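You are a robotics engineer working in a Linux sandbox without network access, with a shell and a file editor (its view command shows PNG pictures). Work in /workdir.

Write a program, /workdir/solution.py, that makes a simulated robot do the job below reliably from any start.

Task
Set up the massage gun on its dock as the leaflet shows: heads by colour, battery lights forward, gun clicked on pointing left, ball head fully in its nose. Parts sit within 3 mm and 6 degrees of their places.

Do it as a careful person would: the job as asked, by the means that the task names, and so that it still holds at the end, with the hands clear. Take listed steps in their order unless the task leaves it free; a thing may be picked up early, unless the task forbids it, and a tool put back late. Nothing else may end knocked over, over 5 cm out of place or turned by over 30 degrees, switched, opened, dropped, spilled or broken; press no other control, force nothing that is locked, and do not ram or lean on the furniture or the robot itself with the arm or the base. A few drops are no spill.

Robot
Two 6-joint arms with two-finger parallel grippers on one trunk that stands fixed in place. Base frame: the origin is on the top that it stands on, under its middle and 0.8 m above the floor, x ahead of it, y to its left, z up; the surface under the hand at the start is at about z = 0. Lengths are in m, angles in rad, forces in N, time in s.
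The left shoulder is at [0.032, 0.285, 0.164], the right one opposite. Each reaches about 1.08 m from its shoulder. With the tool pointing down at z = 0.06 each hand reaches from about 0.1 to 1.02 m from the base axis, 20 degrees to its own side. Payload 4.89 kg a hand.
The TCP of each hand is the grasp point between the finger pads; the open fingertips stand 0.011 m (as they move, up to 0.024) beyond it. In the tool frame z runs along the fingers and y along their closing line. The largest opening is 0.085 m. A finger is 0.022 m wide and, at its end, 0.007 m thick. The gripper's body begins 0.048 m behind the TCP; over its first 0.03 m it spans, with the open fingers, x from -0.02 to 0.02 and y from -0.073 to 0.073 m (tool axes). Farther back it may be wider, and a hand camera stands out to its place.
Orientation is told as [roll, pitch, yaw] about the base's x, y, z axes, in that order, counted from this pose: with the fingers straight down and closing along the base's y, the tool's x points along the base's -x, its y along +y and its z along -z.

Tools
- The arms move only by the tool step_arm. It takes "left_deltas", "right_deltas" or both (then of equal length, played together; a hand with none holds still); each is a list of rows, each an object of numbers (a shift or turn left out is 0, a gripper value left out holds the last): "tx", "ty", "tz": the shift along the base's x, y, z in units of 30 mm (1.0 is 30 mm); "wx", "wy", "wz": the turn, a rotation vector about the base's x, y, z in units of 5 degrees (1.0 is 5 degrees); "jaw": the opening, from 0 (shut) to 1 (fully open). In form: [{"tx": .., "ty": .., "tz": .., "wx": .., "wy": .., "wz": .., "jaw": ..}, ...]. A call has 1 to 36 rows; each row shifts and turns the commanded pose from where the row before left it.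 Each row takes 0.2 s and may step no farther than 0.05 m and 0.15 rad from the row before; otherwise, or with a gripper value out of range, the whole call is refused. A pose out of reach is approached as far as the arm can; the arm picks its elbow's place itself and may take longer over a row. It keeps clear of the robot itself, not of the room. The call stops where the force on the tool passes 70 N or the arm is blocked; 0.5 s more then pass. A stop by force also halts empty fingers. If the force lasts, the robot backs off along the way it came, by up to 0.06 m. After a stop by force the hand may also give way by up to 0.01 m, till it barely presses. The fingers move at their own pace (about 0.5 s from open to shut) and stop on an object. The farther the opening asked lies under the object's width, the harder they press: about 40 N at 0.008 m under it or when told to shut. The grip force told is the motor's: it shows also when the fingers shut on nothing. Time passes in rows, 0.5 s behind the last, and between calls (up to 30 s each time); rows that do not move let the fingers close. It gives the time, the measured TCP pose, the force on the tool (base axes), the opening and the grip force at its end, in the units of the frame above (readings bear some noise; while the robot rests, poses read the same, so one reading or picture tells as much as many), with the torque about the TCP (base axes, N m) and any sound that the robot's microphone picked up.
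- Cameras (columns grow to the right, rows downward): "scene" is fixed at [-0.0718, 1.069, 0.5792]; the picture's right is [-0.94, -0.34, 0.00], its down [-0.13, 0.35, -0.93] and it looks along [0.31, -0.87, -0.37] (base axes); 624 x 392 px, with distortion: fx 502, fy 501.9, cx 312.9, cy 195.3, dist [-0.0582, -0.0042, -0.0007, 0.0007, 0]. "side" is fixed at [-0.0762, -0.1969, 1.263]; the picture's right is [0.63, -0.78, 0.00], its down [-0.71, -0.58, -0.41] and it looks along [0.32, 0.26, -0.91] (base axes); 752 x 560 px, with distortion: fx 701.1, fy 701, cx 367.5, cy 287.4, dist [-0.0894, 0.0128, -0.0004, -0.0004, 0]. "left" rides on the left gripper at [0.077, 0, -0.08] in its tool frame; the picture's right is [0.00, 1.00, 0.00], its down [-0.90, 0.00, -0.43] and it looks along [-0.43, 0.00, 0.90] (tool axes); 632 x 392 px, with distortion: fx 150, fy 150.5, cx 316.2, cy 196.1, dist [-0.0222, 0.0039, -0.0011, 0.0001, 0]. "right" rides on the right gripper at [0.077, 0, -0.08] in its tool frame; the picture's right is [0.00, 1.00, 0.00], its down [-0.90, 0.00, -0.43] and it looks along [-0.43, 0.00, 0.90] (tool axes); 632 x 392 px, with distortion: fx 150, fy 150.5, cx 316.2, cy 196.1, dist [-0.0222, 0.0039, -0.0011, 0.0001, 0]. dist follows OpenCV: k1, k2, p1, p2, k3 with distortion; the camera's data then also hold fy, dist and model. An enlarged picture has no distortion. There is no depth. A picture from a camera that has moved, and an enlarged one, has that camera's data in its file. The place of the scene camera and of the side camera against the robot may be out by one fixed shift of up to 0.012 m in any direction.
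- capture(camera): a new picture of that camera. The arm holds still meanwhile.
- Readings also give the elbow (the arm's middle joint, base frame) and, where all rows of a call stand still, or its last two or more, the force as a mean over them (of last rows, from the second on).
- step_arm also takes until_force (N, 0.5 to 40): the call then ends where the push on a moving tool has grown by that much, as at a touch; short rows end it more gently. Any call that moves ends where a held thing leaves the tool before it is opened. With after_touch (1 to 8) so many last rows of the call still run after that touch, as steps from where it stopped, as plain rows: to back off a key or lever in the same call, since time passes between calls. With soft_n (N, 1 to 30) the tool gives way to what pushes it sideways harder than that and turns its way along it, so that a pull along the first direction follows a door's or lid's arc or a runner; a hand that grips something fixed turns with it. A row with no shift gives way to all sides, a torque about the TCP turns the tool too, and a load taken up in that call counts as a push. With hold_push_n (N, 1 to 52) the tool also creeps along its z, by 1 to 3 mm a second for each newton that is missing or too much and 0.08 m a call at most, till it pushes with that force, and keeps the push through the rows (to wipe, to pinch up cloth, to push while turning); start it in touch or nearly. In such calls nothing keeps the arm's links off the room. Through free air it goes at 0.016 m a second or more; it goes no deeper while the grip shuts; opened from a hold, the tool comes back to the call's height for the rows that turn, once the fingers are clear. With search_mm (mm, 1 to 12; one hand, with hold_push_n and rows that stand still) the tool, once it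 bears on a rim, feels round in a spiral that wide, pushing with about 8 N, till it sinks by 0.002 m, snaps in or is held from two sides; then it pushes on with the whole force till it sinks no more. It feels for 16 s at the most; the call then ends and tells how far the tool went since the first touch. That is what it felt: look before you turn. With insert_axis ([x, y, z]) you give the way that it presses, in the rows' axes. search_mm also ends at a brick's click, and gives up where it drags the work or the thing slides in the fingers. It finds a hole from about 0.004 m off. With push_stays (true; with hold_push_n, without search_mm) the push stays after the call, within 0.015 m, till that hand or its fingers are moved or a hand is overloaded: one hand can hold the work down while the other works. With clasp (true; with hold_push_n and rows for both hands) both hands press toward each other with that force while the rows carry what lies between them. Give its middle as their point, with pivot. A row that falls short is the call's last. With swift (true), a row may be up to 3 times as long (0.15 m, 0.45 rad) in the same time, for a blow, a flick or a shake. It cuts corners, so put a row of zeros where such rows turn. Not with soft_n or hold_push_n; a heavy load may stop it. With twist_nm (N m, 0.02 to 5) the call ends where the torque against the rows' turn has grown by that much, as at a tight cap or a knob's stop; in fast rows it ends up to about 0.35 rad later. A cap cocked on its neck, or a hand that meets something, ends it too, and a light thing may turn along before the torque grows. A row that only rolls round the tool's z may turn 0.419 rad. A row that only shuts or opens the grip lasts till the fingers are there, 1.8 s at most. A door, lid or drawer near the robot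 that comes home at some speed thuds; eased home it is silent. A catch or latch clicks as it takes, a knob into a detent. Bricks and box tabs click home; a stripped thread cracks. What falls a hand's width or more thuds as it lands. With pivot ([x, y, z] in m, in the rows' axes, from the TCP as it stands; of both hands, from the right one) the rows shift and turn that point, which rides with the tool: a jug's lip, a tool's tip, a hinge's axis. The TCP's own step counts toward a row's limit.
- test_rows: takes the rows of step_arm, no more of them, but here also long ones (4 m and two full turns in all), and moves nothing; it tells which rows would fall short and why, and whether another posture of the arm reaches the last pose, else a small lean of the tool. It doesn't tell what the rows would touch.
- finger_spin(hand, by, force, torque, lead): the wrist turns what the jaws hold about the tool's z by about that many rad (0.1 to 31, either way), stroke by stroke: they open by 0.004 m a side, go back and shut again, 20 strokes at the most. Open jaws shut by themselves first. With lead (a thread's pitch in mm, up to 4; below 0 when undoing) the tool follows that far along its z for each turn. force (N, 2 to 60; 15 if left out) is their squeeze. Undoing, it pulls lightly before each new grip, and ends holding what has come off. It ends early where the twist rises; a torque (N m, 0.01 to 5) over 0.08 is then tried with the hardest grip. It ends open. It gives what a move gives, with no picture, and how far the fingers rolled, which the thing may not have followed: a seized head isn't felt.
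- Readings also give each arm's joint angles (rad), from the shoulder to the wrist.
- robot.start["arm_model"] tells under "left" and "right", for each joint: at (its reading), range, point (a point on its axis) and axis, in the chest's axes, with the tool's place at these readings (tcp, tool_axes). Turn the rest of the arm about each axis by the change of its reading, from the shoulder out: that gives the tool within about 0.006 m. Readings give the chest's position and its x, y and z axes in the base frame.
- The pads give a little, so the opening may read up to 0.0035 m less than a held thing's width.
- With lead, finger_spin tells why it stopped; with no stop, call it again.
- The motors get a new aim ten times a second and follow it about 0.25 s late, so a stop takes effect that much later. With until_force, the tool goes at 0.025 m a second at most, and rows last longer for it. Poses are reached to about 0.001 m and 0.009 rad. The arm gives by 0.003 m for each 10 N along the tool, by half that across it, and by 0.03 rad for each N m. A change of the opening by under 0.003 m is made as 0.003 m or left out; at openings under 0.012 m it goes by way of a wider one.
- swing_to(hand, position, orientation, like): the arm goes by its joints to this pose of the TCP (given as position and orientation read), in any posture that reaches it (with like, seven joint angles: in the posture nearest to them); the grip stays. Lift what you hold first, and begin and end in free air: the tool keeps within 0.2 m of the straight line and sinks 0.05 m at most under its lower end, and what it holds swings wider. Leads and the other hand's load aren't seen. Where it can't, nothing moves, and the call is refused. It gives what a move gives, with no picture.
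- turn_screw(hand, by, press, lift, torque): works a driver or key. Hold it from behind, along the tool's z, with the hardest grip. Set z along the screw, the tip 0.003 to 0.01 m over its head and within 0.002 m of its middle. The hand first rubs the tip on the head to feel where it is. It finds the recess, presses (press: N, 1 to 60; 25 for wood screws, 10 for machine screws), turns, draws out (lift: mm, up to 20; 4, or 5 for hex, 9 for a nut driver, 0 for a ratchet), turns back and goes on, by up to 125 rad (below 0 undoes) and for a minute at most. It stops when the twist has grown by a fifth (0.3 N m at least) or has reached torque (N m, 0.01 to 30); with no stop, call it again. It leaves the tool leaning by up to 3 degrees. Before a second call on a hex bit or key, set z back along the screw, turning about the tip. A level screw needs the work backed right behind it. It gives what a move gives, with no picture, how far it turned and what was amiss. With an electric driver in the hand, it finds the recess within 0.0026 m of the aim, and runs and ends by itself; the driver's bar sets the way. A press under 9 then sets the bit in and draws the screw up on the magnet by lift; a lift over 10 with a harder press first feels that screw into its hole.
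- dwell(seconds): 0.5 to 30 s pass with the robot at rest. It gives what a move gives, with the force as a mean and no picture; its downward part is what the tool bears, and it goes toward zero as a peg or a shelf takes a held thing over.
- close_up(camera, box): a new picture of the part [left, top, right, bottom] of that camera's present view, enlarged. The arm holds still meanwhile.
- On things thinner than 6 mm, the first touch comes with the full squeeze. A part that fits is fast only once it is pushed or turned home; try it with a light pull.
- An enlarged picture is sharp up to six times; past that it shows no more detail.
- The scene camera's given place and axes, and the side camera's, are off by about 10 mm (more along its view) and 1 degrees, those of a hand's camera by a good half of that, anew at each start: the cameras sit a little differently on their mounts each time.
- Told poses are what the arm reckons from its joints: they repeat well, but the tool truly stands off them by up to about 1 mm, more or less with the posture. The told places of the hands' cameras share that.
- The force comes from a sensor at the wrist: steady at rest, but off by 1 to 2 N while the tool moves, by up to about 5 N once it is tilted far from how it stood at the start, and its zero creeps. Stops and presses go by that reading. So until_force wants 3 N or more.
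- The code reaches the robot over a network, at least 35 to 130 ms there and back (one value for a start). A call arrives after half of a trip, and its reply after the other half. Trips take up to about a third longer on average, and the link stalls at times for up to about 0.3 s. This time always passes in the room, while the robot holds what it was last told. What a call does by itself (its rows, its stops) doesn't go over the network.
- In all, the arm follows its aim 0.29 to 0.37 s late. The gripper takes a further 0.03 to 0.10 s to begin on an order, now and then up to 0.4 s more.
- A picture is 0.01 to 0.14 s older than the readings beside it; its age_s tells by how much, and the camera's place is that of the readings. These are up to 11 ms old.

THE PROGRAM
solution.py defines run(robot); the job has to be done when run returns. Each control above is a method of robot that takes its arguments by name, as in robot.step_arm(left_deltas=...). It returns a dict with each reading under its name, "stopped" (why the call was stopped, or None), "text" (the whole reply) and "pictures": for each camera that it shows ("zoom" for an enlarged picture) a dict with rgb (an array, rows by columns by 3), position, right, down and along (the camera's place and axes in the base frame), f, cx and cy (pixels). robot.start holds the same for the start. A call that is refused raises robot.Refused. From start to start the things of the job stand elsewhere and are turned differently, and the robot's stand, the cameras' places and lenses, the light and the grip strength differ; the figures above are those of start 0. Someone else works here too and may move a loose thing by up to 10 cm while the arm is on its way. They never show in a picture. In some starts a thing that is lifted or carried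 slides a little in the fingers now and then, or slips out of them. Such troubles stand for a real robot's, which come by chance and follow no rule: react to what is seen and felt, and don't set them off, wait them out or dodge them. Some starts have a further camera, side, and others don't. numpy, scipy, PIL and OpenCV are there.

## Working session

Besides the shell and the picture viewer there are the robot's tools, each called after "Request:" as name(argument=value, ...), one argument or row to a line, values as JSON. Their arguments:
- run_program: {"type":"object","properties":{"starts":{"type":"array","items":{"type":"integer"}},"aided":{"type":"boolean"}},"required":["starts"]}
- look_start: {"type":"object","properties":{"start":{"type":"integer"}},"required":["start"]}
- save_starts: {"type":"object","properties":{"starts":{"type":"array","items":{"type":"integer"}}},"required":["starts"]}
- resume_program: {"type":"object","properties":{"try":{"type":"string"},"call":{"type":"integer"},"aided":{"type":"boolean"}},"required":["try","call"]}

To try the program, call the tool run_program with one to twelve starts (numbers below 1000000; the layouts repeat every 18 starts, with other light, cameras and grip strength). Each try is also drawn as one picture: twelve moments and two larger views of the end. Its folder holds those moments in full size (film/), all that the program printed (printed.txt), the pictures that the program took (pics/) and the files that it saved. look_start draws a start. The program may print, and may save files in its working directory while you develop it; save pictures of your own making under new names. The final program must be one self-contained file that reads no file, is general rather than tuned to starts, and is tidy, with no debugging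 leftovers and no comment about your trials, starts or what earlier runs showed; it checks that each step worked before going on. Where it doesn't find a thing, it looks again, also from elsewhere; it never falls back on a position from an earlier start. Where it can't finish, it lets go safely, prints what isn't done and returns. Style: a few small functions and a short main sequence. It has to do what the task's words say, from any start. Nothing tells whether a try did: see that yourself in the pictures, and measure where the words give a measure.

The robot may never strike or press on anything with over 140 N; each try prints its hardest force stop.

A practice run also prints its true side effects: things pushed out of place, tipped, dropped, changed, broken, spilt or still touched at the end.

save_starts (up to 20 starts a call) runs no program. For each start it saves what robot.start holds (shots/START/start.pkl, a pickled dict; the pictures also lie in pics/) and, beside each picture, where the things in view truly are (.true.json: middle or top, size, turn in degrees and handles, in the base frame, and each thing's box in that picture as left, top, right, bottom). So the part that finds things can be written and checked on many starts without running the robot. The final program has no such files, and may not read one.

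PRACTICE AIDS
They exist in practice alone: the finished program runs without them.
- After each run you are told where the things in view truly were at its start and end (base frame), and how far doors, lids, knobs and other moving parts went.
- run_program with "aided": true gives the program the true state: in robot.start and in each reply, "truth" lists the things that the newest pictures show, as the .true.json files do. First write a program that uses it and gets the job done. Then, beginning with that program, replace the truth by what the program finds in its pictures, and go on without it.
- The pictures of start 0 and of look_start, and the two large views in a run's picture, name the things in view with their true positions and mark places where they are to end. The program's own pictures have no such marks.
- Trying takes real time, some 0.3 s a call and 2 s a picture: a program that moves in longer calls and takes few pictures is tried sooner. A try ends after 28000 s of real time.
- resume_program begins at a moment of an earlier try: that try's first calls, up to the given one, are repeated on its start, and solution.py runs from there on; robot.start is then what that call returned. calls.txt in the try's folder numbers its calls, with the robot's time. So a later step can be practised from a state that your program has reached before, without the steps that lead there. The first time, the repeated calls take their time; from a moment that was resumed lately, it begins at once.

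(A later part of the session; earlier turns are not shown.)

View /workdir/view/a.png

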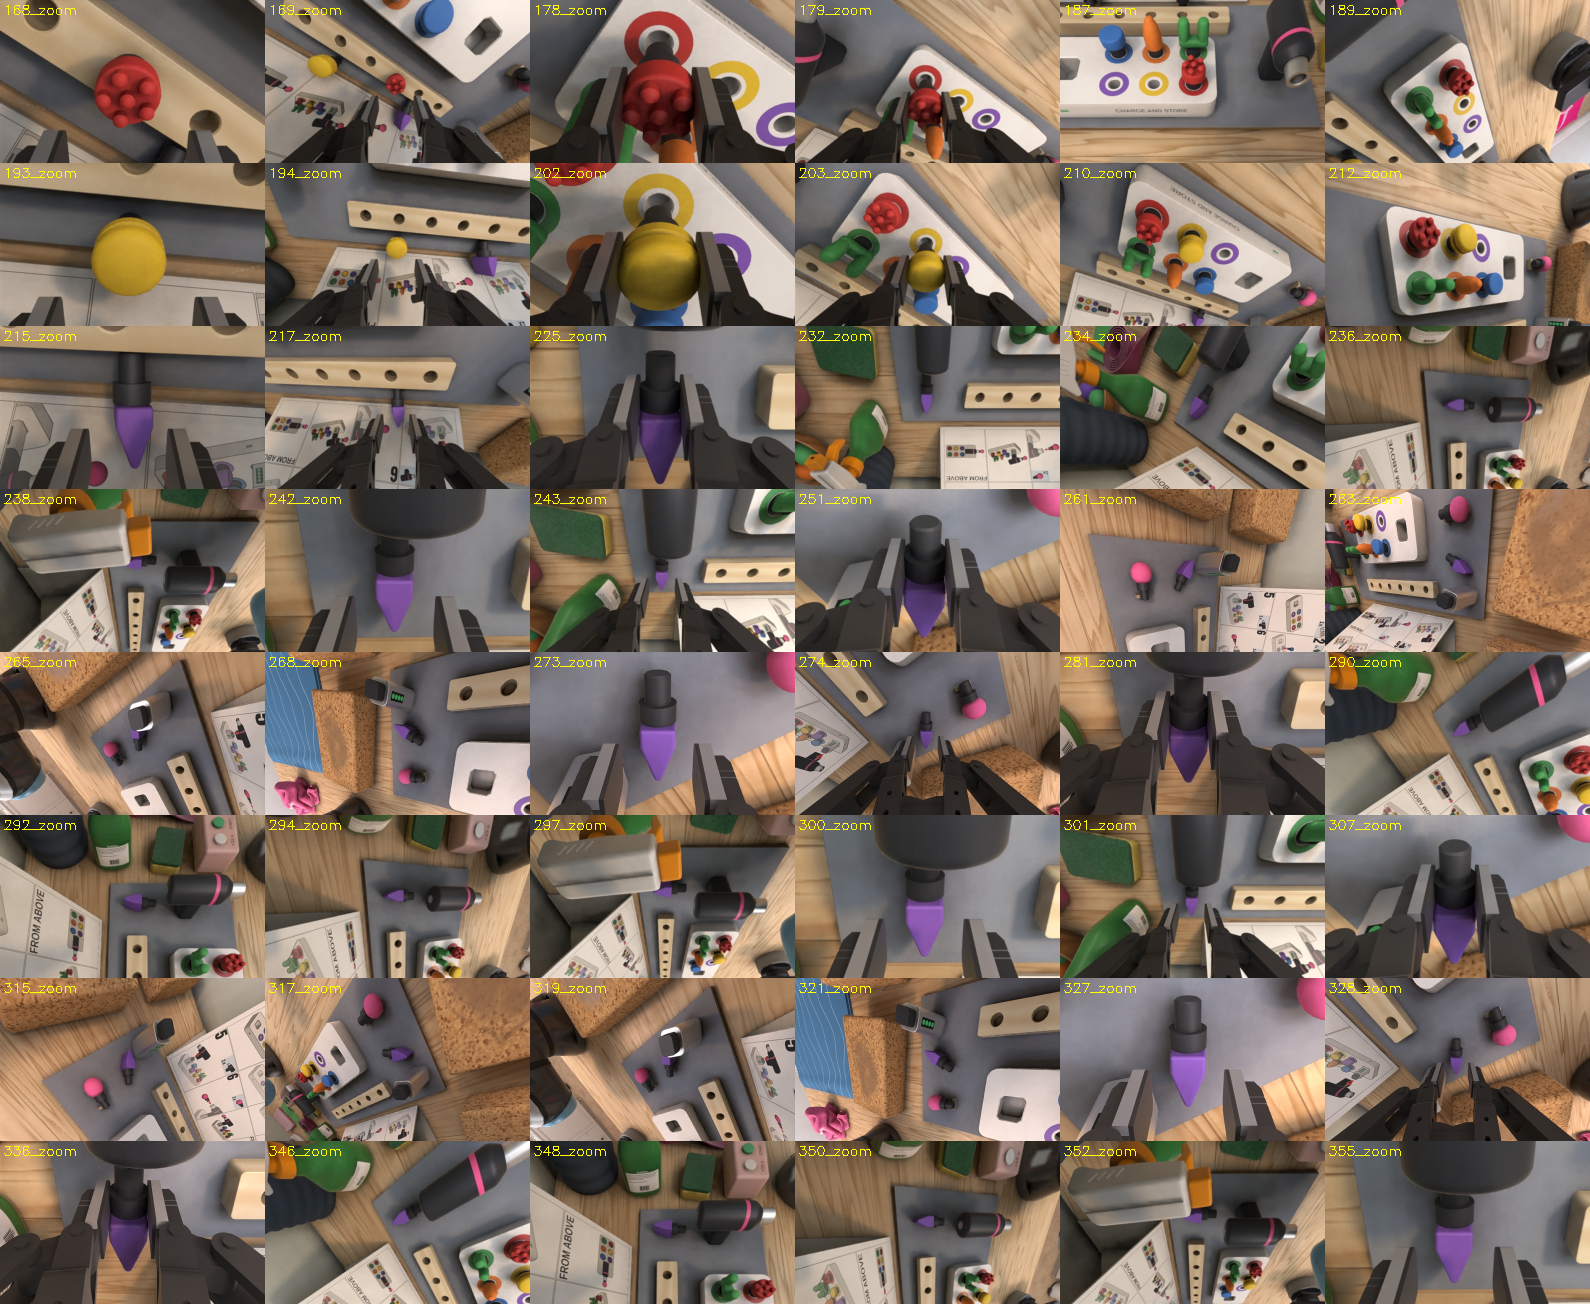

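```bash
cd /workdir; ls; ls dev src; wc -l src/*; cat src/b_things.py
```

```text
dev
pics
runs
shots
solution.py
src
start0
view
dev:
basic.py
brief.py
build.sh
cal.npy
cal0.py
check.py
collect.py
dims.py
dims2.py
ed.py
exp1.py
exp2.py
exp3.py
exp4.py
exp_head.py
final_v1.py
final_v2.py
grid.py
lib.py
mock.py
montage.py
probe.py
resume.py
spy.py
tfind.py
tplan.py
trand.py
tway.py

src:
a_base.py
b_things.py
c_see.py
d_find.py
e_reach.py
f_plan.py
g_hand.py
h_bench.py
i_job.py
  141 src/a_base.py
   89 src/b_things.py
  191 src/c_see.py
  138 src/d_find.py
  124 src/e_reach.py
  104 src/f_plan.py
  140 src/g_hand.py
  158 src/h_bench.py
  222 src/i_job.py
 1307 total
# ---------------------------------------------------------------- the things of the job

class Thing:
    """A rigid thing. Its first solid is the one to look for; it enters its seat along its own -z.

    holds: where the fingers may close on it, the best first; fold: how many turns about z look alike;
    seat: its place on its base, kept as seen from the dock; depth: how far it goes in there.
    """

    def __init__(self, name, solids, holds=(), fold=1, base=None, seat=np.eye(4), depth=0):
        self.name, self.solids, self.holds, self.fold = name, solids, holds, fold
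        self.base, self.seat, self.depth = base, base.seat @ seat if base else seat, depth * MM
        self.corners = np.vstack([solid.corners for solid in solids])
        self.middle = (self.corners.min(0) + self.corners.max(0)) / 2
        self.radius = length(self.corners - self.middle).max()
        self.alike = spin('z', np.arange(fold) * 360 / fold)

    def centre(self, places):
        return carry(places, self.middle[None])[..., 0, :]


def hold(z, width, turn=0, x=0, y=0, rise=0):
    """A pose whose y axis is a line along which the fingers may close, and the width there."""
    return pose(MM * np.array([x, y, z])) @ spin('z', turn - 90) @ spin('x', rise), width * MM


ROUND = 24
BOARD_TOP, DOCK_TOP = 9 * MM, 43 * MM
SOCKETS = {'green': (29, -102), 'orange': (29, -45), 'blue': (29, 12),
           'red': (-29, -102), 'yellow': (-29, -45), 'purple': (-29, 12)}
BOARD = Thing('board', [block((-135, 135), (-300, 300), (-9, 0), 'grey'), block((57, 93), (-165, 165), (0, 22), 'wood'),
                        loft('wood', [(0, 10.5), (15, 10.5)], (-30, -232, 0)), block((-81, -59), (202, 208), (0, 10), 'wood')])
DOCK = Thing('dock', [loft('white', [(-34, 16, 62, 135), (0, 16, 62, 135)])] +
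             [loft(colour, [(0, 21.35), (0.2, 21.35)], (x, y, 0), steps=9) for colour, (x, y) in SOCKETS.items()])
STEM = [loft('black', [(18, 11.5), (30, 11.5)]), loft('black', [(0, 6.8), (1.2, 8), (18, 8)])]
SIDEWAYS = spin('y', -90)


def head(name, solids, holds, fold):
    seat = shifted(spin('z', -90), np.r_[SOCKETS[solids[0].colour], -18] * MM)
    tall = max(solid.high[2] for solid in solids) / MM
    holds += [hold(z, width, turn) for z, width in ((24, 23), (6, 16)) for turn in {ROUND: [0], 5: [0, 18], 2: [0, 90]}[fold]]
    holds += [hold(tall / 2, tall, rise=90)]
    return Thing(name + ' head', solids + STEM, holds, fold, DOCK, seat, 18)


HEADS = [
    head('fork', [loft('green', [(30.3, 3, 18, 5.7), (33.3, 6, 21, 8.7), (39, 6, 21, 8.7), (42, 3, 18, 5.7)])] +
         [loft('green', [(37, 8)] + dome(59, 8), (x, 0, 0)) for x in (-13, 13)], [hold(40, 17, 90), hold(40, 42)], 2),
    head('bullet', [loft('orange', [(30, 12.5)] + dome(38, 12.9, height=30))], [hold(38, 25.5)], ROUND),
    head('flat', [loft('blue', [(30, 11.5), (36, 17), (46.5, 17), (48, 15.5)])], [hold(40, 34)], ROUND),
    head('spiked', [loft('red', [(30, 12), (34, 16), (45.5, 16), (47, 14.5)])] +
         [loft('spike', [(47, 3.6), (51, 3.6), (55, 0.3)], spin('z', turn)[:3, 0] * -out, steps=4)
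          for turn, out in [(0, 0)] + [(72 * k, 11) for k in range(5)]], [hold(39, 32, turn) for turn in (0, 12, 24)], 5),
    head('cushion', [loft('yellow', [(30, 12), (34, 17), (49, 17), (52, 15), (56, 0.5)])], [hold(41, 34)], ROUND),
    head('wedge', [loft('purple', [(30, 1.5, 14.5, 9.1), (32, 3, 16, 10.6), (64, 2.4, 16, 3.2), (66, 0.8, 14.5, 1.7)])],
         [hold(41, 32)], 2)]
WEDGE = HEADS[-1]
BATTERY = Thing('battery', [loft('black', [(82, 5.5, 11.5, 13.5), (100, 5.5, 11.5, 13.5)]),
                            loft('silver', [(0, 9, 18, 20), (82, 9, 18, 20)])],
                [hold(z, width, turn) for z in (68, 52) for width, turn in ((36, 0), (40, 90))],
                1, DOCK, shifted(spin('z', -90), [0, 88 * MM, -28 * MM]), 28)
LIGHTS = MM * np.array([(x, -20.3, z) for x in (-1, 0, 1) for z in range(53, 74)])
GUN = Thing('gun', [loft('pink', [(22, 24.2), (28, 24.2)], (0, 0, 64), SIDEWAYS),
                    loft('black', [(-51.2, 20), (-47.2, 23.8), (22, 23.8)], (0, 0, 64), SIDEWAYS),
                    loft('black', [(28, 23.8), (41.5, 23.8), (53.7, 15)], (0, 0, 64), SIDEWAYS),
                    loft('silver', [(53.7, 13.6), (76.3, 13.6)], (0, 0, 64), SIDEWAYS),
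                    loft('black', [(0, 8, 17.5, 19.8), (50, 8, 17.5, 19.8)])],
            [hold(64, 47.6, 90)] + [hold(z, 35, y=y) for y in (-8, 0, 8) for z in (15, 21)] +
            [hold(64, width, 90, x, rise=90) for x, width in ((-33, 47.6), (35, 47.6), (41, 47.6), (-66, 27))],
            1, BATTERY, pose([0, 0, 82 * MM]), 18)
BALL = Thing('ball head', [loft('pink', dome(46, 18.1, -60))] + STEM,
             [hold(46, 36, turn) for turn in range(45, 136, 15)] + [hold(6, 16, 90)],
             ROUND, GUN, shifted(SIDEWAYS, [-58.3 * MM, 0, 64 * MM]), 18)
BALL.alike = BALL.alike[:1]  # It hangs straightest in the nose when it stays the same way up.
PARTS = HEADS + [BATTERY, GUN, BALL]

# Round the board the bench is cluttered: the hands keep out of these spaces, given from the board's middle.
KEEP_OUT = [block((-400, 500), (-900, 900), (-60, -9)),
            prism([(158, -9), (310, 260), (400, 260), (400, -9)], 235),
            block((360, 500), (-900, 900), (0, 800)), block((-40, 500), (-900, 900), (770, 800)),
            block((-140, 140), (360, 560), (-9, 70)), block((160, 360), (300, 560), (-9, 70)),
            block((-130, -45), (-480, -320), (-9, 55)), block((-45, 60), (-430, -325), (-9, 26)),
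            block((65, 175), (-400, -330), (-9, 220)), block((185, 360), (-490, -335), (-9, 325)),
            block((-140, 360), (-700, -430), (-9, 80))]
UNSEEN = block((-200, 200), (-400, 400), (0, 105))
MAST = prism([(-200, 0), (55, 0), (55, 200), (-30, 900), (-200, 900)], 50)
```

```bash
cd /workdir; cat src/f_plan.py; cat src/e_reach.py
```

```text
# ---------------------------------------------------------------- planning

GAP = 4 * MM
BACK = pose([0, 0, -0.06])
Move = collections.namedtuple('Move', 'cost hand start grasp width goal')


@functools.cache
def grips(thing):
    """The tool poses, in a thing's frame, in which the fingers can take it; their widths and their costs."""
    rows, own = [], [(solid, pose()) for solid in thing.solids]
    ranks = list(dict.fromkeys(width for _, width in thing.holds))
    pitch, flip, depth = np.array(list(itertools.product(range(0, 360, 15), (0, 180), (3, 8, 14, 20)))).T
    for line, width in thing.holds:
        tools = line @ spin('y', pitch) @ DOWN @ spin('z', flip) @ pose(np.outer(depth * MM - fingertip(width), UP))
        free = clearance(placed(tools, gripper(width)), own) > -MM
        for back in (0, 0.015, 0.03):
            free &= clearance(placed(tools @ pose(-back * UP), gripper(width + 2 * GAP)), own) > 3 * MM
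        costs = abs(depth - 12) / 4 + tools[:, 2, 0] + ranks.index(width) + abs(line[0, 3]) / 0.01
        rows.append((tools[free], np.full(free.sum(), width), costs[free]))
    return [np.concatenate(column) for column in zip(*rows)]


@functools.cache
def bulk(thing):
    """Spheres that fill a thing."""
    axes = [np.arange(-thing.radius, thing.radius, thing.radius / 6) + middle for middle in thing.middle]
    points = np.array(list(itertools.product(*axes)))
    depths = -np.min([solid.distance(points) for solid in thing.solids], 0)
    corners = np.vstack([solid.rough[::2] for solid in thing.solids])
    return np.vstack([np.c_[points, depths][depths > 2 * MM], np.insert(corners, 3, 0, 1)])


def effort(hand, tools, widths, obstacles, wanted=True):
    """How awkward it is to take or leave something at each tool pose, more so after mishaps; infinite if impossible."""
    leans = angle(tools[..., :3, 2], -UP)
    gaps = np.where(wanted & (leans < 64), ROOMY, 0.0)
    ways = tools, tools @ pose(-0.025 * UP), tools @ BACK, shifted(tools, 0.03 * UP)
    for width, way in itertools.product(np.unique(widths), ways):
        left = (gaps > MM) & (widths == width)
        gaps[left] = np.minimum(gaps[left], leeway(hand.side, way[left], gripper(width + 2 * GAP, width), obstacles))
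    rolls = posture(hand.side, tools)[2]
    ill_luck = sum((off < 0.03) * ramp(turned, 60, 0) for off, turned in (apart(tools, tool) for tool in hand.mishaps))
    return np.where(gaps > MM, leans / 15 + 7 * ramp(gaps, 0.012, 0) ** 2 + 0.2 * abs(rolls) + ill_luck, np.inf)


def rests(bench, thing):
    """Poses in which a thing can be left on a free part of the board, the roomiest first."""
    rolls = {BALL: [0], GUN: [90, -90], BATTERY: [0, 90, 180, 270], WEDGE: [0, 90]}.get(thing, [90])
    attitudes = [SIDEWAYS @ spin('z', roll) for roll in rolls] + [pose()] * (thing in (BATTERY, GUN))
    turns = np.concatenate(spin('z', np.arange(0, 360, 30))[:, None] @ attitudes)
    turns = shifted(turns, np.c_[-thing.centre(turns)[:, :2], -carry(turns, thing.corners)[..., 2].min(1)])
    spots = MM * np.array([(x, y, 0) for x in (-70, -25, 20, 70) for y in (-240, -205, 205, 240)])
    places = bench.places[BOARD] @ np.concatenate(pose(spots)[:, None] @ turns)
    standing = [item for item in bench.obstacles(thing) if item[0] not in (BOARD.solids[0], KEEP_OUT[0])]
    gaps = clearance(placed(places, bulk(thing)), standing)
    unsteady = (thing is GUN) * places[:, 2, 2]
    order = np.argsort(unsteady - gaps + 0.01 * DICE.random(len(gaps)))
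    return places[order][gaps[order] > 0.01]


def transfers(bench, thing, starts, goals):
    """For each goal, the least awkward move to it from one of the starts."""
    (grasps, widths, costs), obstacles, moves = grips(thing), bench.obstacles(thing), []
    for hand in bench.hands:
        picks = effort(hand, starts[:, None] @ grasps, widths, obstacles) + costs + (hand is not bench.hand)
        totals = picks.min(0) + effort(hand, goals[:, None] @ grasps, widths, obstacles, np.isfinite(picks.min(0)))
        moves.append([Move(total[grip], hand, starts[picks[:, grip].argmin()], grasps[grip], widths[grip], goal)
                      for goal, total, grip in zip(goals, totals, totals.argmin(1))])
    return [cheapest(pair) for pair in zip(*moves)]


def cheapest(moves):
    return min(moves, key=lambda move: move.cost, default=Move(np.inf, *[None] * 5))


def plan(bench, thing):
    """The next move of a part: into its seat, or to a rest from where that goes much more easily."""
    starts, seats = bench.places[thing] @ thing.alike, bench.seat(thing) @ thing.alike
    best = cheapest(transfers(bench, thing, starts, seats))
    places = rests(bench, thing) if best.cost > 20 else []
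    for first in range(0, len(places), 60):
        there, on = (transfers(bench, thing, ends, places[first:first + 60]) for ends in (starts, seats))
        best = cheapest([best] + [a._replace(cost=a.cost + b.cost) for a, b in zip(there, on)])
        if best.cost < 26 + first / 10:
            break
    return best



def way_round(bench, part):
    """For a part that has no plan: a thing to move away, the part itself or a neighbour of it or its seat, and the move."""
    seats, ends = bench.seat(part) @ part.alike, part.centre(np.array([bench.places[part], bench.seat(part)]))
    gaps = {other: length(other.centre(bench.places[other]) - ends).min() - other.radius for other in bench.loose()}
    seat_free = cheapest(transfers(bench, part, seats, seats[:1])).cost < np.inf
    for thing in sorted(gaps, key=lambda other: -1 if other is part else gaps[other])[not seat_free:4]:
        places = rests(bench, thing)
        places = places[length(thing.centre(places)[:, None] - ends).min(1) > 0.12][:120]
        if gaps[thing] < 0.08 and len(places):
            move = cheapest(transfers(bench, thing, bench.places[thing] @ thing.alike, places))
            if move.cost < np.inf:
                return thing, move
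    raise Trouble(f'the fingers cannot get at the {part.name}')
# ---------------------------------------------------------------- reach and clearance

DOWN = np.diag([-1.0, 1.0, -1.0, 1.0])
SHOULDER = np.array([0.06, 0.42, 0.164])
FOREHAND = 0.242  # From the middle of the wrist to the TCP.
OUTERMOST = 0.9  # At a greater bearing the low housing of the shoulder swings over the board.
LENS = pose([0.077, 0, -0.08], [[0, -0.903, -0.43], [1, 0, 0], [0, -0.43, 0.903]])
ROOMY = 0.025


def fingertip(opening):
    """How far the fingertips stand beyond the TCP."""
    return 23.5 * MM - 13 * MM * (np.asarray(opening) / 0.085) ** 2.6


def gripper(opening, width=None):
    """Spheres (x, y, z, radius) that cover the gripper while it moves between two openings, in the tool frame."""
    pad, tip = opening / 2 / MM, fingertip(width or opening) / MM
    groups = [((-7.2, 0, 7.2), (pad + 3.8,), (tip - 3.8, tip - 10), 4), ((-4, 4), (pad + 7.5,), tip - np.r_[15:40:8], 7.5),
              ((0,), (pad + 21,), (tip - 52,), 14), ((-9, 9), (pad + 11,), (tip - 52,), 10),
              ((-5, 5), (pad + 8, pad + 31), (tip - 68,), 15),
              ((0,), (10, 32, 54), (-69,), 21), ((55, 82), (4,), (-101,), 24), ((-37,), (10,), (-97, -112), 21)]
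    return MM * np.array([(x, y * sign, z, radius) for xs, ys, zs, radius in groups
                          for x, y, z, sign in itertools.product(xs, ys, zs, (1, -1))])


def posture(side, tools):
    """For tool poses: spheres along the arm, its bearing, the last joint's angle and the margin of reach."""
    mirror = np.array([1, side, 1])
    across, ahead = tools[..., :3, 0] * mirror, tools[..., :3, 2] * mirror
    wrist = tools[..., :3, 3] * mirror - FOREHAND * ahead - SHOULDER
    span = length(wrist[..., :2])
    bearing = np.arctan2(wrist[..., 1], wrist[..., 0]) + np.arcsin(0.134 / np.maximum(span, 0.134))
    outward = np.stack([np.cos(bearing), np.sin(bearing), 0 * bearing], -1)
    inward = np.cross(outward, UP)
    link = unit(np.cross(inward, ahead))
    second = wrist - 0.1 * link
    first = second - 0.134 * inward
    out, reach = np.sum(first * outward, -1), length(first)
    lift = np.arctan2(first[..., 2], out) + np.arccos(np.clip((0.425 ** 2 + reach ** 2 - 0.392 ** 2) / (0.85 * reach), -1, 1))
    elbow = 0.425 * (np.cos(lift)[..., None] * outward + np.sin(lift)[..., None] * UP)
    roll = np.arctan2(np.sum(np.cross(link, across) * ahead, -1), -np.sum(link * across, -1))
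    links = [(0.138 * inward, elbow + 0.138 * inward, 0.06), (elbow, first, 0.052), (first, second, 0.05),
             (second - 0.015 * link, wrist, 0.047), (wrist - 0.015 * ahead, wrist + 0.125 * ahead, 0.043)]
    spheres = np.stack([np.insert((a + (b - a) * share + SHOULDER) * mirror, 3, radius, -1)
                        for a, b, radius in links for share in np.linspace(0, 1, 5)], -2)
    margins = [span - 0.17, out - 0.06, reach - 0.17, 0.812 - reach, 0.15 * (3 - abs(roll)), -0.25 - ahead[..., 2],
               0.5 * (OUTERMOST - bearing)]
    return spheres, bearing, roll, np.min(margins, 0)


def wrist_frame(side, tools):
    """For tool poses, the frame in the wrist that the last joint does not turn."""
    return tools @ pose(-FOREHAND * UP) @ spin('z', side * np.degrees(posture(side, tools)[2]))


def placed(poses, spheres):
    centres = carry(poses, spheres[..., :3])
    return np.concatenate([centres, np.broadcast_to(spheres[..., 3:], centres.shape[:-1] + (1,))], -1)


def clearance(spheres, obstacles):
    """The least gap, up to ROOMY, between each set of spheres and the (solid, pose) obstacles."""
    gaps = np.full(spheres.shape[:-2], ROOMY)
    lows, highs = (spheres[..., :3] - spheres[..., 3:]).min(-2), (spheres[..., :3] + spheres[..., 3:]).max(-2)
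    for solid, place in obstacles:
        corners = carry(place, solid.corners)
        near = np.maximum(lows - corners.max(0), corners.min(0) - highs).max(-1) < gaps
        local, radii = (spheres[near][..., :3] - place[:3, 3]) @ place[:3, :3], spheres[near][..., 3]
        each = np.maximum(local - solid.high, solid.low - local).max(-1) - radii
        close = each < gaps[near][:, None]
        each[close] = solid.distance(local[close]) - radii[close]
        gaps[near] = np.minimum(gaps[near], each.min(-1))
    return gaps


def parking(side):
    return shifted(DOWN, [0.46, 0.63 * side, 0.41])


def hub(side, height):
    """A point where the hand can take almost any attitude."""
    return np.array([0.38, 0.1 * side, height])


@functools.cache
def fixtures(side):
    """The mast and the other arm at its parking place, as obstacles."""
    spheres = np.vstack([posture(-side, parking(-side))[0], placed(parking(-side), gripper(0.085))])
    rays = unit(np.array([ray for ray in itertools.product((-1, 0, 1), repeat=3) if any(ray)]))
    skins = spheres[:, None, :3] + (spheres[:, None, 3:] + 0.045) * rays
    return [(solid, pose()) for solid in [MAST] + [Solid(None, np.vstack(skin)) for skin in np.split(skins, [5, 15])]]


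def leeway(side, tools, spheres, obstacles):
    """The clearance of the arm and of spheres that ride with the tool; below zero, too, where a pose is out of reach."""
    arm, _, _, margin = posture(side, tools)
    spheres = np.concatenate([arm, placed(tools, spheres)], -2)
    upper_arm = length(spheres[:, 12::2, None, :3] - arm[:, None, :5, :3]) - spheres[:, 12::2, None, 3]
    gaps = np.minimum(margin, upper_arm.min((1, 2)) - 0.085) / 2
    within = gaps > 0
    for group in np.split(spheres[within], [1, 10, 25], 1)[1:]:
        gaps[within] = np.minimum(gaps[within], clearance(group, obstacles + fixtures(side)))
    return gaps


def upright(lean, yaw):
    """The tool pointing down, turned by yaw degrees and then leant by a level rotation vector."""
    return pose(axes=Rotation.from_rotvec(lean).as_matrix()) @ spin('z', yaw) @ DOWN


def sweep(side, start, end, stride=0.035):
    """Tool poses on the straight way from start to end, turning the way round that the wrist allows."""
    ends = np.stack([start, end])
    leans = unit(np.cross(-UP, ends[:, :3, 2])) * np.radians(angle(-UP, ends[:, :3, 2]))[:, None]
    yaws = heading(inverse(upright(leans, 0) @ DOWN) @ ends @ DOWN)
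    _, bearing, roll, _ = posture(side, ends)
    yaws[1] += 360 * np.round((side * np.degrees(np.diff(roll + bearing)[0]) - np.diff(yaws)[0]) / 360)
    turn = np.radians(abs(yaws[1] - yaws[0])) + length(leans[1] - leans[0])
    share = np.linspace(0, 1, 2 + int(max(apart(start, end)[0] / stride, turn / 0.13)))[1:]
    mix = np.c_[1 - share, share]
    return shifted(upright(mix @ leans, mix @ yaws), mix @ ends[:, :3, 3])
```

```bash
cd /workdir; cat src/h_bench.py src/i_job.py
```

```text
# ---------------------------------------------------------------- keeping track

STATIONS = [(0, 30, -120, -110), (0, 30, -20, 0), (0, 0, 0, 110),
            (0.23, 35, 180, 180), (0.23, 35, 90, 180), (0.23, 35, 0, 0), (0.23, 35, -100, 0)]
HAUNTS = MM * np.array([(x, y, 40) for x in (0, -170, 120) for y in (0, -200, 200, -380, 380)])
SPACE = MM * np.mgrid[-280:190:7, -480:480:7, -4:185:7].reshape(3, -1).T


class Bench:
    """The two hands, and where the things were last seen. One hand works while the other is parked."""

    def __init__(self, robot):
        self.hands = [Hand(robot, 'left'), Hand(robot, 'right')]
        self.hand, self.places, self.traces = self.hands[0], {}, {}
        self.seated, self.lost, self.clicked = set(), set(), False

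    def solids(self, *without):
        return [(solid, place) for thing, place in self.places.items() if thing not in without for solid in thing.solids]

    def obstacles(self, *without):
        return self.solids(*without) + [(solid, self.places[BOARD]) for solid in KEEP_OUT]

    def wary(self):
        """The obstacles for a hand that looks about, and can't be sure where the loose parts are."""
        return self.obstacles() + [(UNSEEN, self.places[BOARD])]

    def seat(self, part):
        return self.places[DOCK] @ part.seat

    def use(self, hand):
        if hand is not self.hand:
            self.hand.travel(parking(self.hand.side), self.wary())
        self.hand = hand
        return hand

    def note(self, thing, place):
        """Records where a thing is; the seated parts go along with the dock."""
        motion = place @ inverse(self.places[thing])
        for rider in {thing} | (self.seated if thing is DOCK else set()):
            self.places[rider] = motion @ self.places[rider]

    def forget(self, part):
        if part in self.places:
            self.traces[part] = carry(self.places.pop(part), part.solids[0].middle[None])
        self.seated.discard(part)

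    def confirm(self, thing, views, spread, held=()):
        """Whether the views show a thing close to where it should be; if so its place is refined."""
        fit = Fit(thing, self.places[thing], views, self.solids(thing) + list(held), spread)
        if fit.share > 0.45 and fit.matched > 40:
            self.note(thing, fit.place)
            return True
        return False

    def loose(self):
        return [part for part in PARTS if part in self.places and part not in self.seated]

    def review(self, parts, views):
        """Forgets those of the parts that the views show to be gone, and tells whether there were any."""
        fits = {part: Fit(part, self.places[part], views, self.solids(part), play(2, 3), reaches=(3, 1)) for part in parts}
        gone = [part for part, fit in fits.items() if fit.share < 0.3 and fit.visible > 3 * part.radius / MM]
        for part in gone:
            self.forget(part)
        return bool(gone)

    def identify(self, views):
        """Finds in the views what it can of the parts whose places aren't known."""
        for part in (part for part in PARTS if part not in self.places):
            points = carry(self.places[BOARD], SPACE)
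            points = points[clearance(np.insert(points, 3, 0, 1)[:, None], self.solids()) > 4 * MM]
            fit = find(part, views, points, self.solids(), self.traces.get(part, []))
            if fit and fit.merit > 0.5:
                self.places[part] = fit.place
                self.lost.discard(part)

    def look_round(self, centre, radius, bearings, slant=35):
        """Views of a place from several sides."""
        if centre[1] * self.hand.side < -0.15:
            self.use(self.hands[int(centre[1] < 0)])
        return [view for bearing in bearings
                for view in self.hand.look(centre, radius, 0.17 + radius, slant, bearing, self.wary())]

    def search(self, wanted):
        """Looks for a part where it was last, then farther and farther away; others that have moved turn up on the way."""
        haunts = carry(self.places[BOARD], HAUNTS)
        near = self.traces.get(wanted, haunts)[0]
        for centre in [np.r_[near[:2], 0.05], *haunts[np.argsort(length(haunts - near))]]:
            if views := self.look_round(centre, 0.16, (180, 90, 0, -90)):
                self.review(self.loose(), views)
                self.identify(views)
            if wanted in self.places:
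                return
        self.lost.add(wanted)
        raise Trouble(f'the {wanted.name} is nowhere to be seen')

    def follow_dock(self, views, held=()):
        """Refines the dock's place, finding it anew if it has been moved."""
        if not self.confirm(DOCK, views, play((4, 4, 0.3), (0.05, 0.05, 2)), held):
            x, y = self.places[DOCK][:2, 3, None] + np.arange(-0.12, 0.12, 0.012)
            fit = find_level(DOCK, self.look_round(self.places[DOCK][:3, 3], 0.2, (180, 0)), DOCK_TOP, x, y, range(-40, 41, 10))
            if fit.share > 0.5:
                self.note(DOCK, fit.place)
            raise Trouble('the dock was not seen where it had been')

    def nose(self):
        """The ball head's seat in the gun as the gun was last seen."""
        return self.places[GUN] @ inverse(GUN.seat) @ BALL.seat

    def is_home(self, part):
        """Whether a part was last seen in its seat, into which it can't sink. The gun stands proud till it has clicked."""
        if part not in self.places or part.base not in self.places:
            return False
        if part is BALL and (inverse(self.nose()) @ self.places[part])[2, 3] > 1.6 * MM:
            return False
        place, seats = self.places[part], self.seat(part) @ part.alike
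        x, y, z = part.centre(place) - part.centre(seats[0])
        turn = np.min(abs((heading(inverse(seats) @ place) + 180) % 360 - 180)) if part.fold != ROUND else 0
        return length([x, y, max(z, z / 3)]) < (4.5 if part is GUN else 2.8) * MM \
            and angle(place[:3, 2], seats[0, :3, 2]) < 6.6 and turn < 4.2


def find_board(bench):
    """Raises both hands, and finds the dock and the board from above."""
    left, right = bench.hands
    right.go(shifted(right.pose, UP * max(0.38 - right.pose[2, 3], 0)), parking(right.side))
    left.go(shifted(left.pose, UP * max(0.38 - left.pose[2, 3], 0)))
    for y in (0, 0.2, -0.15):
        left.go(shifted(DOWN, [0.38, y, 0.38]))
        views, around = [left.snap(np.array([0.32, y, 0]), 0.3)], np.arange(-0.18, 0.18, 0.012)
        dock = find_level(DOCK, views, DOCK_TOP, 0.3 + around, y + 1.5 * around, range(-40, 41, 10))
        board = find_level(BOARD, views, BOARD_TOP, dock.place[0, 3] + around, dock.place[1, 3] + around, range(-16, 17, 8))
        if dock.share > 0.7 and board.share > 0.45:
            bench.places.update({DOCK: level(dock.place, DOCK_TOP), BOARD: level(board.place, BOARD_TOP)})
            return
    raise Trouble('the dock is nowhere to be seen')


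def survey(bench, hand):
    """Pictures the middle of the board and the hand's own end of it, and calibrates the hand's camera on the dock."""
    bench.use(hand)
    for _ in range(3):
        middle, central, outer = carry(bench.places[BOARD], 0.04 * UP[None])[0], [], []
        for out, slant, bearing, yaw in STATIONS:
            aim = middle + [0, out * hand.side, 0]
            for view in hand.look(aim, 0.15, 0.32, slant, bearing * hand.side, bench.wary(), yaw * hand.side):
                central.append(hand.snap(middle, 0.15) if out else view)
                outer += [view] * bool(out)
        dock = calibrate(hand.camera, central, bench.places[DOCK])
        if dock is not None:
            bench.places[DOCK] = dock
            board = Fit(BOARD, bench.places[BOARD], central + outer, bench.solids(BOARD), play(10, 2), reaches=(12, 6, 3, 1))
            bench.places[BOARD] = level(board.place, BOARD_TOP)
            return central + outer
        with contextlib.suppress(Trouble):
            bench.follow_dock(central[-1:])
    raise Trouble(f'the {hand.name} camera could not be calibrated')


# ---------------------------------------------------------------- handling

PECKS = MM * np.array([(0, 0, 0), (0, 0, 0), (1.6, 0, 0), (-1.6, 0, 0), (0, 1.6, 0), (0, -1.6, 0),
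                       (2, 2, 0), (-2, -2, 0), (2, -2, 0), (-2, 2, 0)])
HOVER = 12 * MM


def holding(hand, move):
    return abs(hand.read('width') - move.width + MM) < 4 * MM


def withdraw(hand):
    hand.go(hand.pose @ BACK, within=5 * MM)


def let_go(hand, move):
    hand.jaws(move.width + 2 * GAP)
    hand.load = np.zeros((0, 4))
    withdraw(hand)


def pick(bench, part, move):
    """Takes a part and lifts it clear, having made sure that it and its neighbours are still where they were."""
    hand, centre = bench.use(move.hand), part.centre(move.start)
    hand.jaws(move.width + 2 * GAP)
    hand.travel(move.start @ move.grasp @ BACK, bench.obstacles())
    bench.note(part, move.start)
    there = bench.confirm(part, [hand.snap(centre, part.radius + 0.015)], play((3, 3, 0.3), (0.1, 0.1, 2)))
    if not there or length(part.centre(bench.places[part]) - centre) > 4 * MM:
        bench.forget(part)
        raise Trouble(f'the {part.name} is not where it was')
    if bench.review(bench.loose(), [hand.snap(centre, 0.15)]):
        raise Trouble(f'something near the {part.name} has moved')
    target, out = bench.places[part] @ move.grasp, way_out(bench, part, move.start)
    hand.go(target @ pose(-0.05 * UP), within=MM)
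    missed = hand.feel(target, 6) > 2.5 * MM
    bench.forget(part)
    if missed:
        withdraw(hand)
        raise Trouble(f'the fingers met something on their way to the {part.name}')
    hand.jaws(move.width - 9 * MM)
    if not holding(hand, move):
        let_go(hand, move)
        raise Trouble(f'the fingers did not close on the {part.name}')
    hand.load = placed(inverse(move.grasp), bulk(part))
    hand.go(shifted(hand.pose, out * (part.depth + HOVER)), within=5 * MM)


def way_out(bench, part, place):
    """The direction in which a part leaves a pose: along its own axis from its seat, else upward."""
    return place[:3, 2] if apart(place, bench.seat(part))[0] < 0.02 else UP


def gauge(bench, part, move, grasp):
    """The tool's pose in the frame of the held part, as the hand's camera shows it."""
    hand, guess = move.hand, move.hand.pose @ inverse(grasp)
    views, frame = [hand.snap(part.centre(guess), part.radius + 0.012)], hand.pose @ pose(0.012 * UP)
    slid = breed(part, np.array([guess] * 16), views, play((6, 0, 6), (0, 12, 0)), frame)
    firm, loose = (Fit(part, start, views, bench.solids(), play((1.5, 1, 1.5), (0.7, 2, 0.7)), frame) for start in (guess, slid))
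    fit = loose if loose.merit > firm.merit + 0.08 else firm
    if not holding(hand, move) or fit.share < 0.25:
        raise Trouble(f'the {part.name} has slipped')
    hand.load = placed(inverse(hand.pose) @ fit.place, bulk(part))
    return inverse(fit.place) @ hand.pose


def aim(bench, part, goal, grasp):
    """Looks afresh at the dock; gives a held part's seat as it now stands, and where the opening that takes it is."""
    hand, on_dock = bench.hand, inverse(bench.places[DOCK]) @ goal
    held = [(solid, hand.pose @ inverse(grasp)) for solid in part.solids]
    bench.follow_dock([hand.snap(np.r_[goal[:2, 3], DOCK_TOP], 0.11)], held)
    goal = bench.places[DOCK] @ on_dock
    if part is not BALL:
        return goal, goal
    if not bench.confirm(GUN, [hand.snap(goal[:3, 3], 0.06)], play(1, (0.1, 0.1, 0.7)), held):
        raise Trouble('the gun was not seen where it had been')
    return goal, bench.nose()


def put(bench, part, move, goal):
    """Brings a held part to a pose, feels it in, trying round about if it lands on a rim, and lets go."""
    hand, grasp, out = move.hand, move.grasp, way_out(bench, part, goal)
    in_nose = part is BALL and out is not UP
    force, beyond = (3, 3 * MM) if in_nose else (6, 4 * MM)
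    hand.travel(shifted(goal, out * (part.depth + HOVER)) @ grasp, bench.obstacles())
    for peck in PECKS:
        grasp = gauge(bench, part, move, grasp)
        goal, entry = (goal, goal) if out is UP else aim(bench, part, goal, grasp)
        target = entry @ pose(peck) @ grasp
        if leeway(hand.side, target[None], gripper(move.width), bench.obstacles())[0] < -MM:
            raise Trouble(f'the {part.name} has slid too far in the fingers')
        hand.go(shifted(target, out * (part.depth + 5 * MM)), within=MM)
        hand.clicked = False
        if hand.feel(shifted(target, -out * beyond), force, MM) < beyond + 5 * MM:
            break
        hand.go(shifted(target, out * (part.depth + HOVER)))
    else:
        raise Trouble(f'the {part.name} would not go in')
    if in_nose:
        hand.feel(shifted(goal, -out * MM) @ grasp, 10, MM)
    bench.clicked |= part is GUN and hand.clicked
    bench.places[part] = entry
    let_go(hand, move)


def press_gun(bench):
    """Presses the gun onto the battery with the shut fingertips till it clicks."""
    tools = bench.places[GUN] @ pose([0, 0, 0.088 + fingertip(0)]) @ spin('z', [0, 90, 180, 270]) @ DOWN
    costs = [effort(hand, tools, np.zeros(4), bench.obstacles(GUN)) + (hand is not bench.hand) for hand in bench.hands]
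    side, turn = np.unravel_index(np.argmin(costs), (2, 4))
    hand, tool = bench.use(bench.hands[side]), tools[turn]
    hand.jaws(0)
    hand.travel(shifted(tool, HOVER * UP), bench.obstacles())
    hand.clicked = False
    hand.feel(shifted(tool, -6 * MM * UP), 4, MM)
    for _ in range(12 if apart(hand.pose, tool)[0] < 4 * MM else 0):
        if not hand.clicked and length(hand.read('contact_force')) < 58:
            hand.send([{'tz': -0.05}, {'tz': -0.05}, {}])
    hand.send([{'tz': 0.3}] * 3)
    bench.clicked = hand.clicked
    withdraw(hand)
    hand.jaws(0.085)


def inspect(bench, part):
    """Looks at a part from two sides, and records whether it sits in its seat."""
    centre = part.centre(bench.places[part])
    views = bench.look_round(centre, 0.115, (180, 70 * np.sign(centre[1] - bench.places[DOCK][1, 3])), 42)
    bench.follow_dock(views)
    bench.seated.discard(part)
    if part is BALL:
        bench.confirm(GUN, views, STANDING)
    there = bench.confirm(part, views, play(3, 6) if part is BALL else STANDING)
    if not there or part is BATTERY and lit(bench.places[part], views) < 0.3:
        bench.forget(part)
    elif bench.is_home(part):
        bench.seated.add(part)
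    bench.review(bench.loose(), views)


def look_over(bench):
    """Makes sure that the seated parts are all still there. The battery, half hidden, is there if the gun is."""
    with contextlib.suppress(Trouble):
        views = bench.look_round(bench.places[DOCK][:3, 3] + [0, 0.02, 0.05], 0.16, (180, -90, 0), 42)
        bench.follow_dock(views)
        bench.review([part for part in PARTS if part in bench.seated and part is not BATTERY], views)


def transfer(bench, part, move):
    """Carries out a move. If the part can't be put down at its goal it goes back to where it was."""
    try:
        pick(bench, part, move)
        put(bench, part, move, move.goal)
    except Trouble:
        move.hand.mishaps += [move.start @ move.grasp, move.goal @ move.grasp]
        if len(move.hand.load):
            set_down(bench, part, move)
        raise
    if not bench.is_home(part):
        bench.forget(part)


def set_down(bench, part, move):
    """Frees the hand: the part goes back to its old place or, failing that, is lowered to where it touches."""
    hand = move.hand
    if holding(hand, move):
        with contextlib.suppress(Trouble):
            put(bench, part, move, move.start)
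    if len(hand.load):
        if holding(hand, move):
            hand.feel(shifted(hand.pose, -UP * (hand.pose[2, 3] - 0.035)), 4, 3 * MM)
        let_go(hand, move)
    bench.forget(part)


def is_done(bench, part):
    return part in bench.seated and (part is not GUN or bench.clicked)


def advance(bench, part):
    """Takes the next step toward having a part in its seat."""
    missing = [other for other in PARTS if other not in bench.places and other not in bench.lost]
    if missing:
        bench.search(missing[0])
    elif part is GUN and GUN in bench.seated:
        press_gun(bench)
        inspect(bench, GUN)
    elif bench.is_home(part):
        inspect(bench, part)
    elif (move := plan(bench, part)).cost < np.inf:
        transfer(bench, part, move)
    else:
        transfer(bench, *way_round(bench, part))


def install(bench, part):
    """Works on a part till it sits in its seat, or too much has gone wrong."""
    for _ in range(12):
        if is_done(bench, part) or part in bench.lost or part.base is not DOCK and not is_done(bench, part.base):
            return
        try:
            advance(bench, part)
        except Trouble as trouble:
            print(f'{part.name}: {trouble}')


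def run(robot):
    bench = Bench(robot)
    try:
        find_board(bench)
        bench.identify([view for hand in bench.hands for view in survey(bench, hand)])
        for _ in range(2):
            for part in 2 * HEADS + 2 * [BATTERY, GUN, BALL]:
                install(bench, part)
            look_over(bench)
            if all(is_done(bench, part) for part in PARTS):
                break
        bench.hand.travel(parking(bench.hand.side), bench.wary())
    except Trouble as trouble:
        print(f'Stopped: {trouble}')
    undone = [part.name for part in PARTS if not is_done(bench, part)]
    print('Not done: ' + ', '.join(undone) if undone else 'The massage gun is set up.')
```

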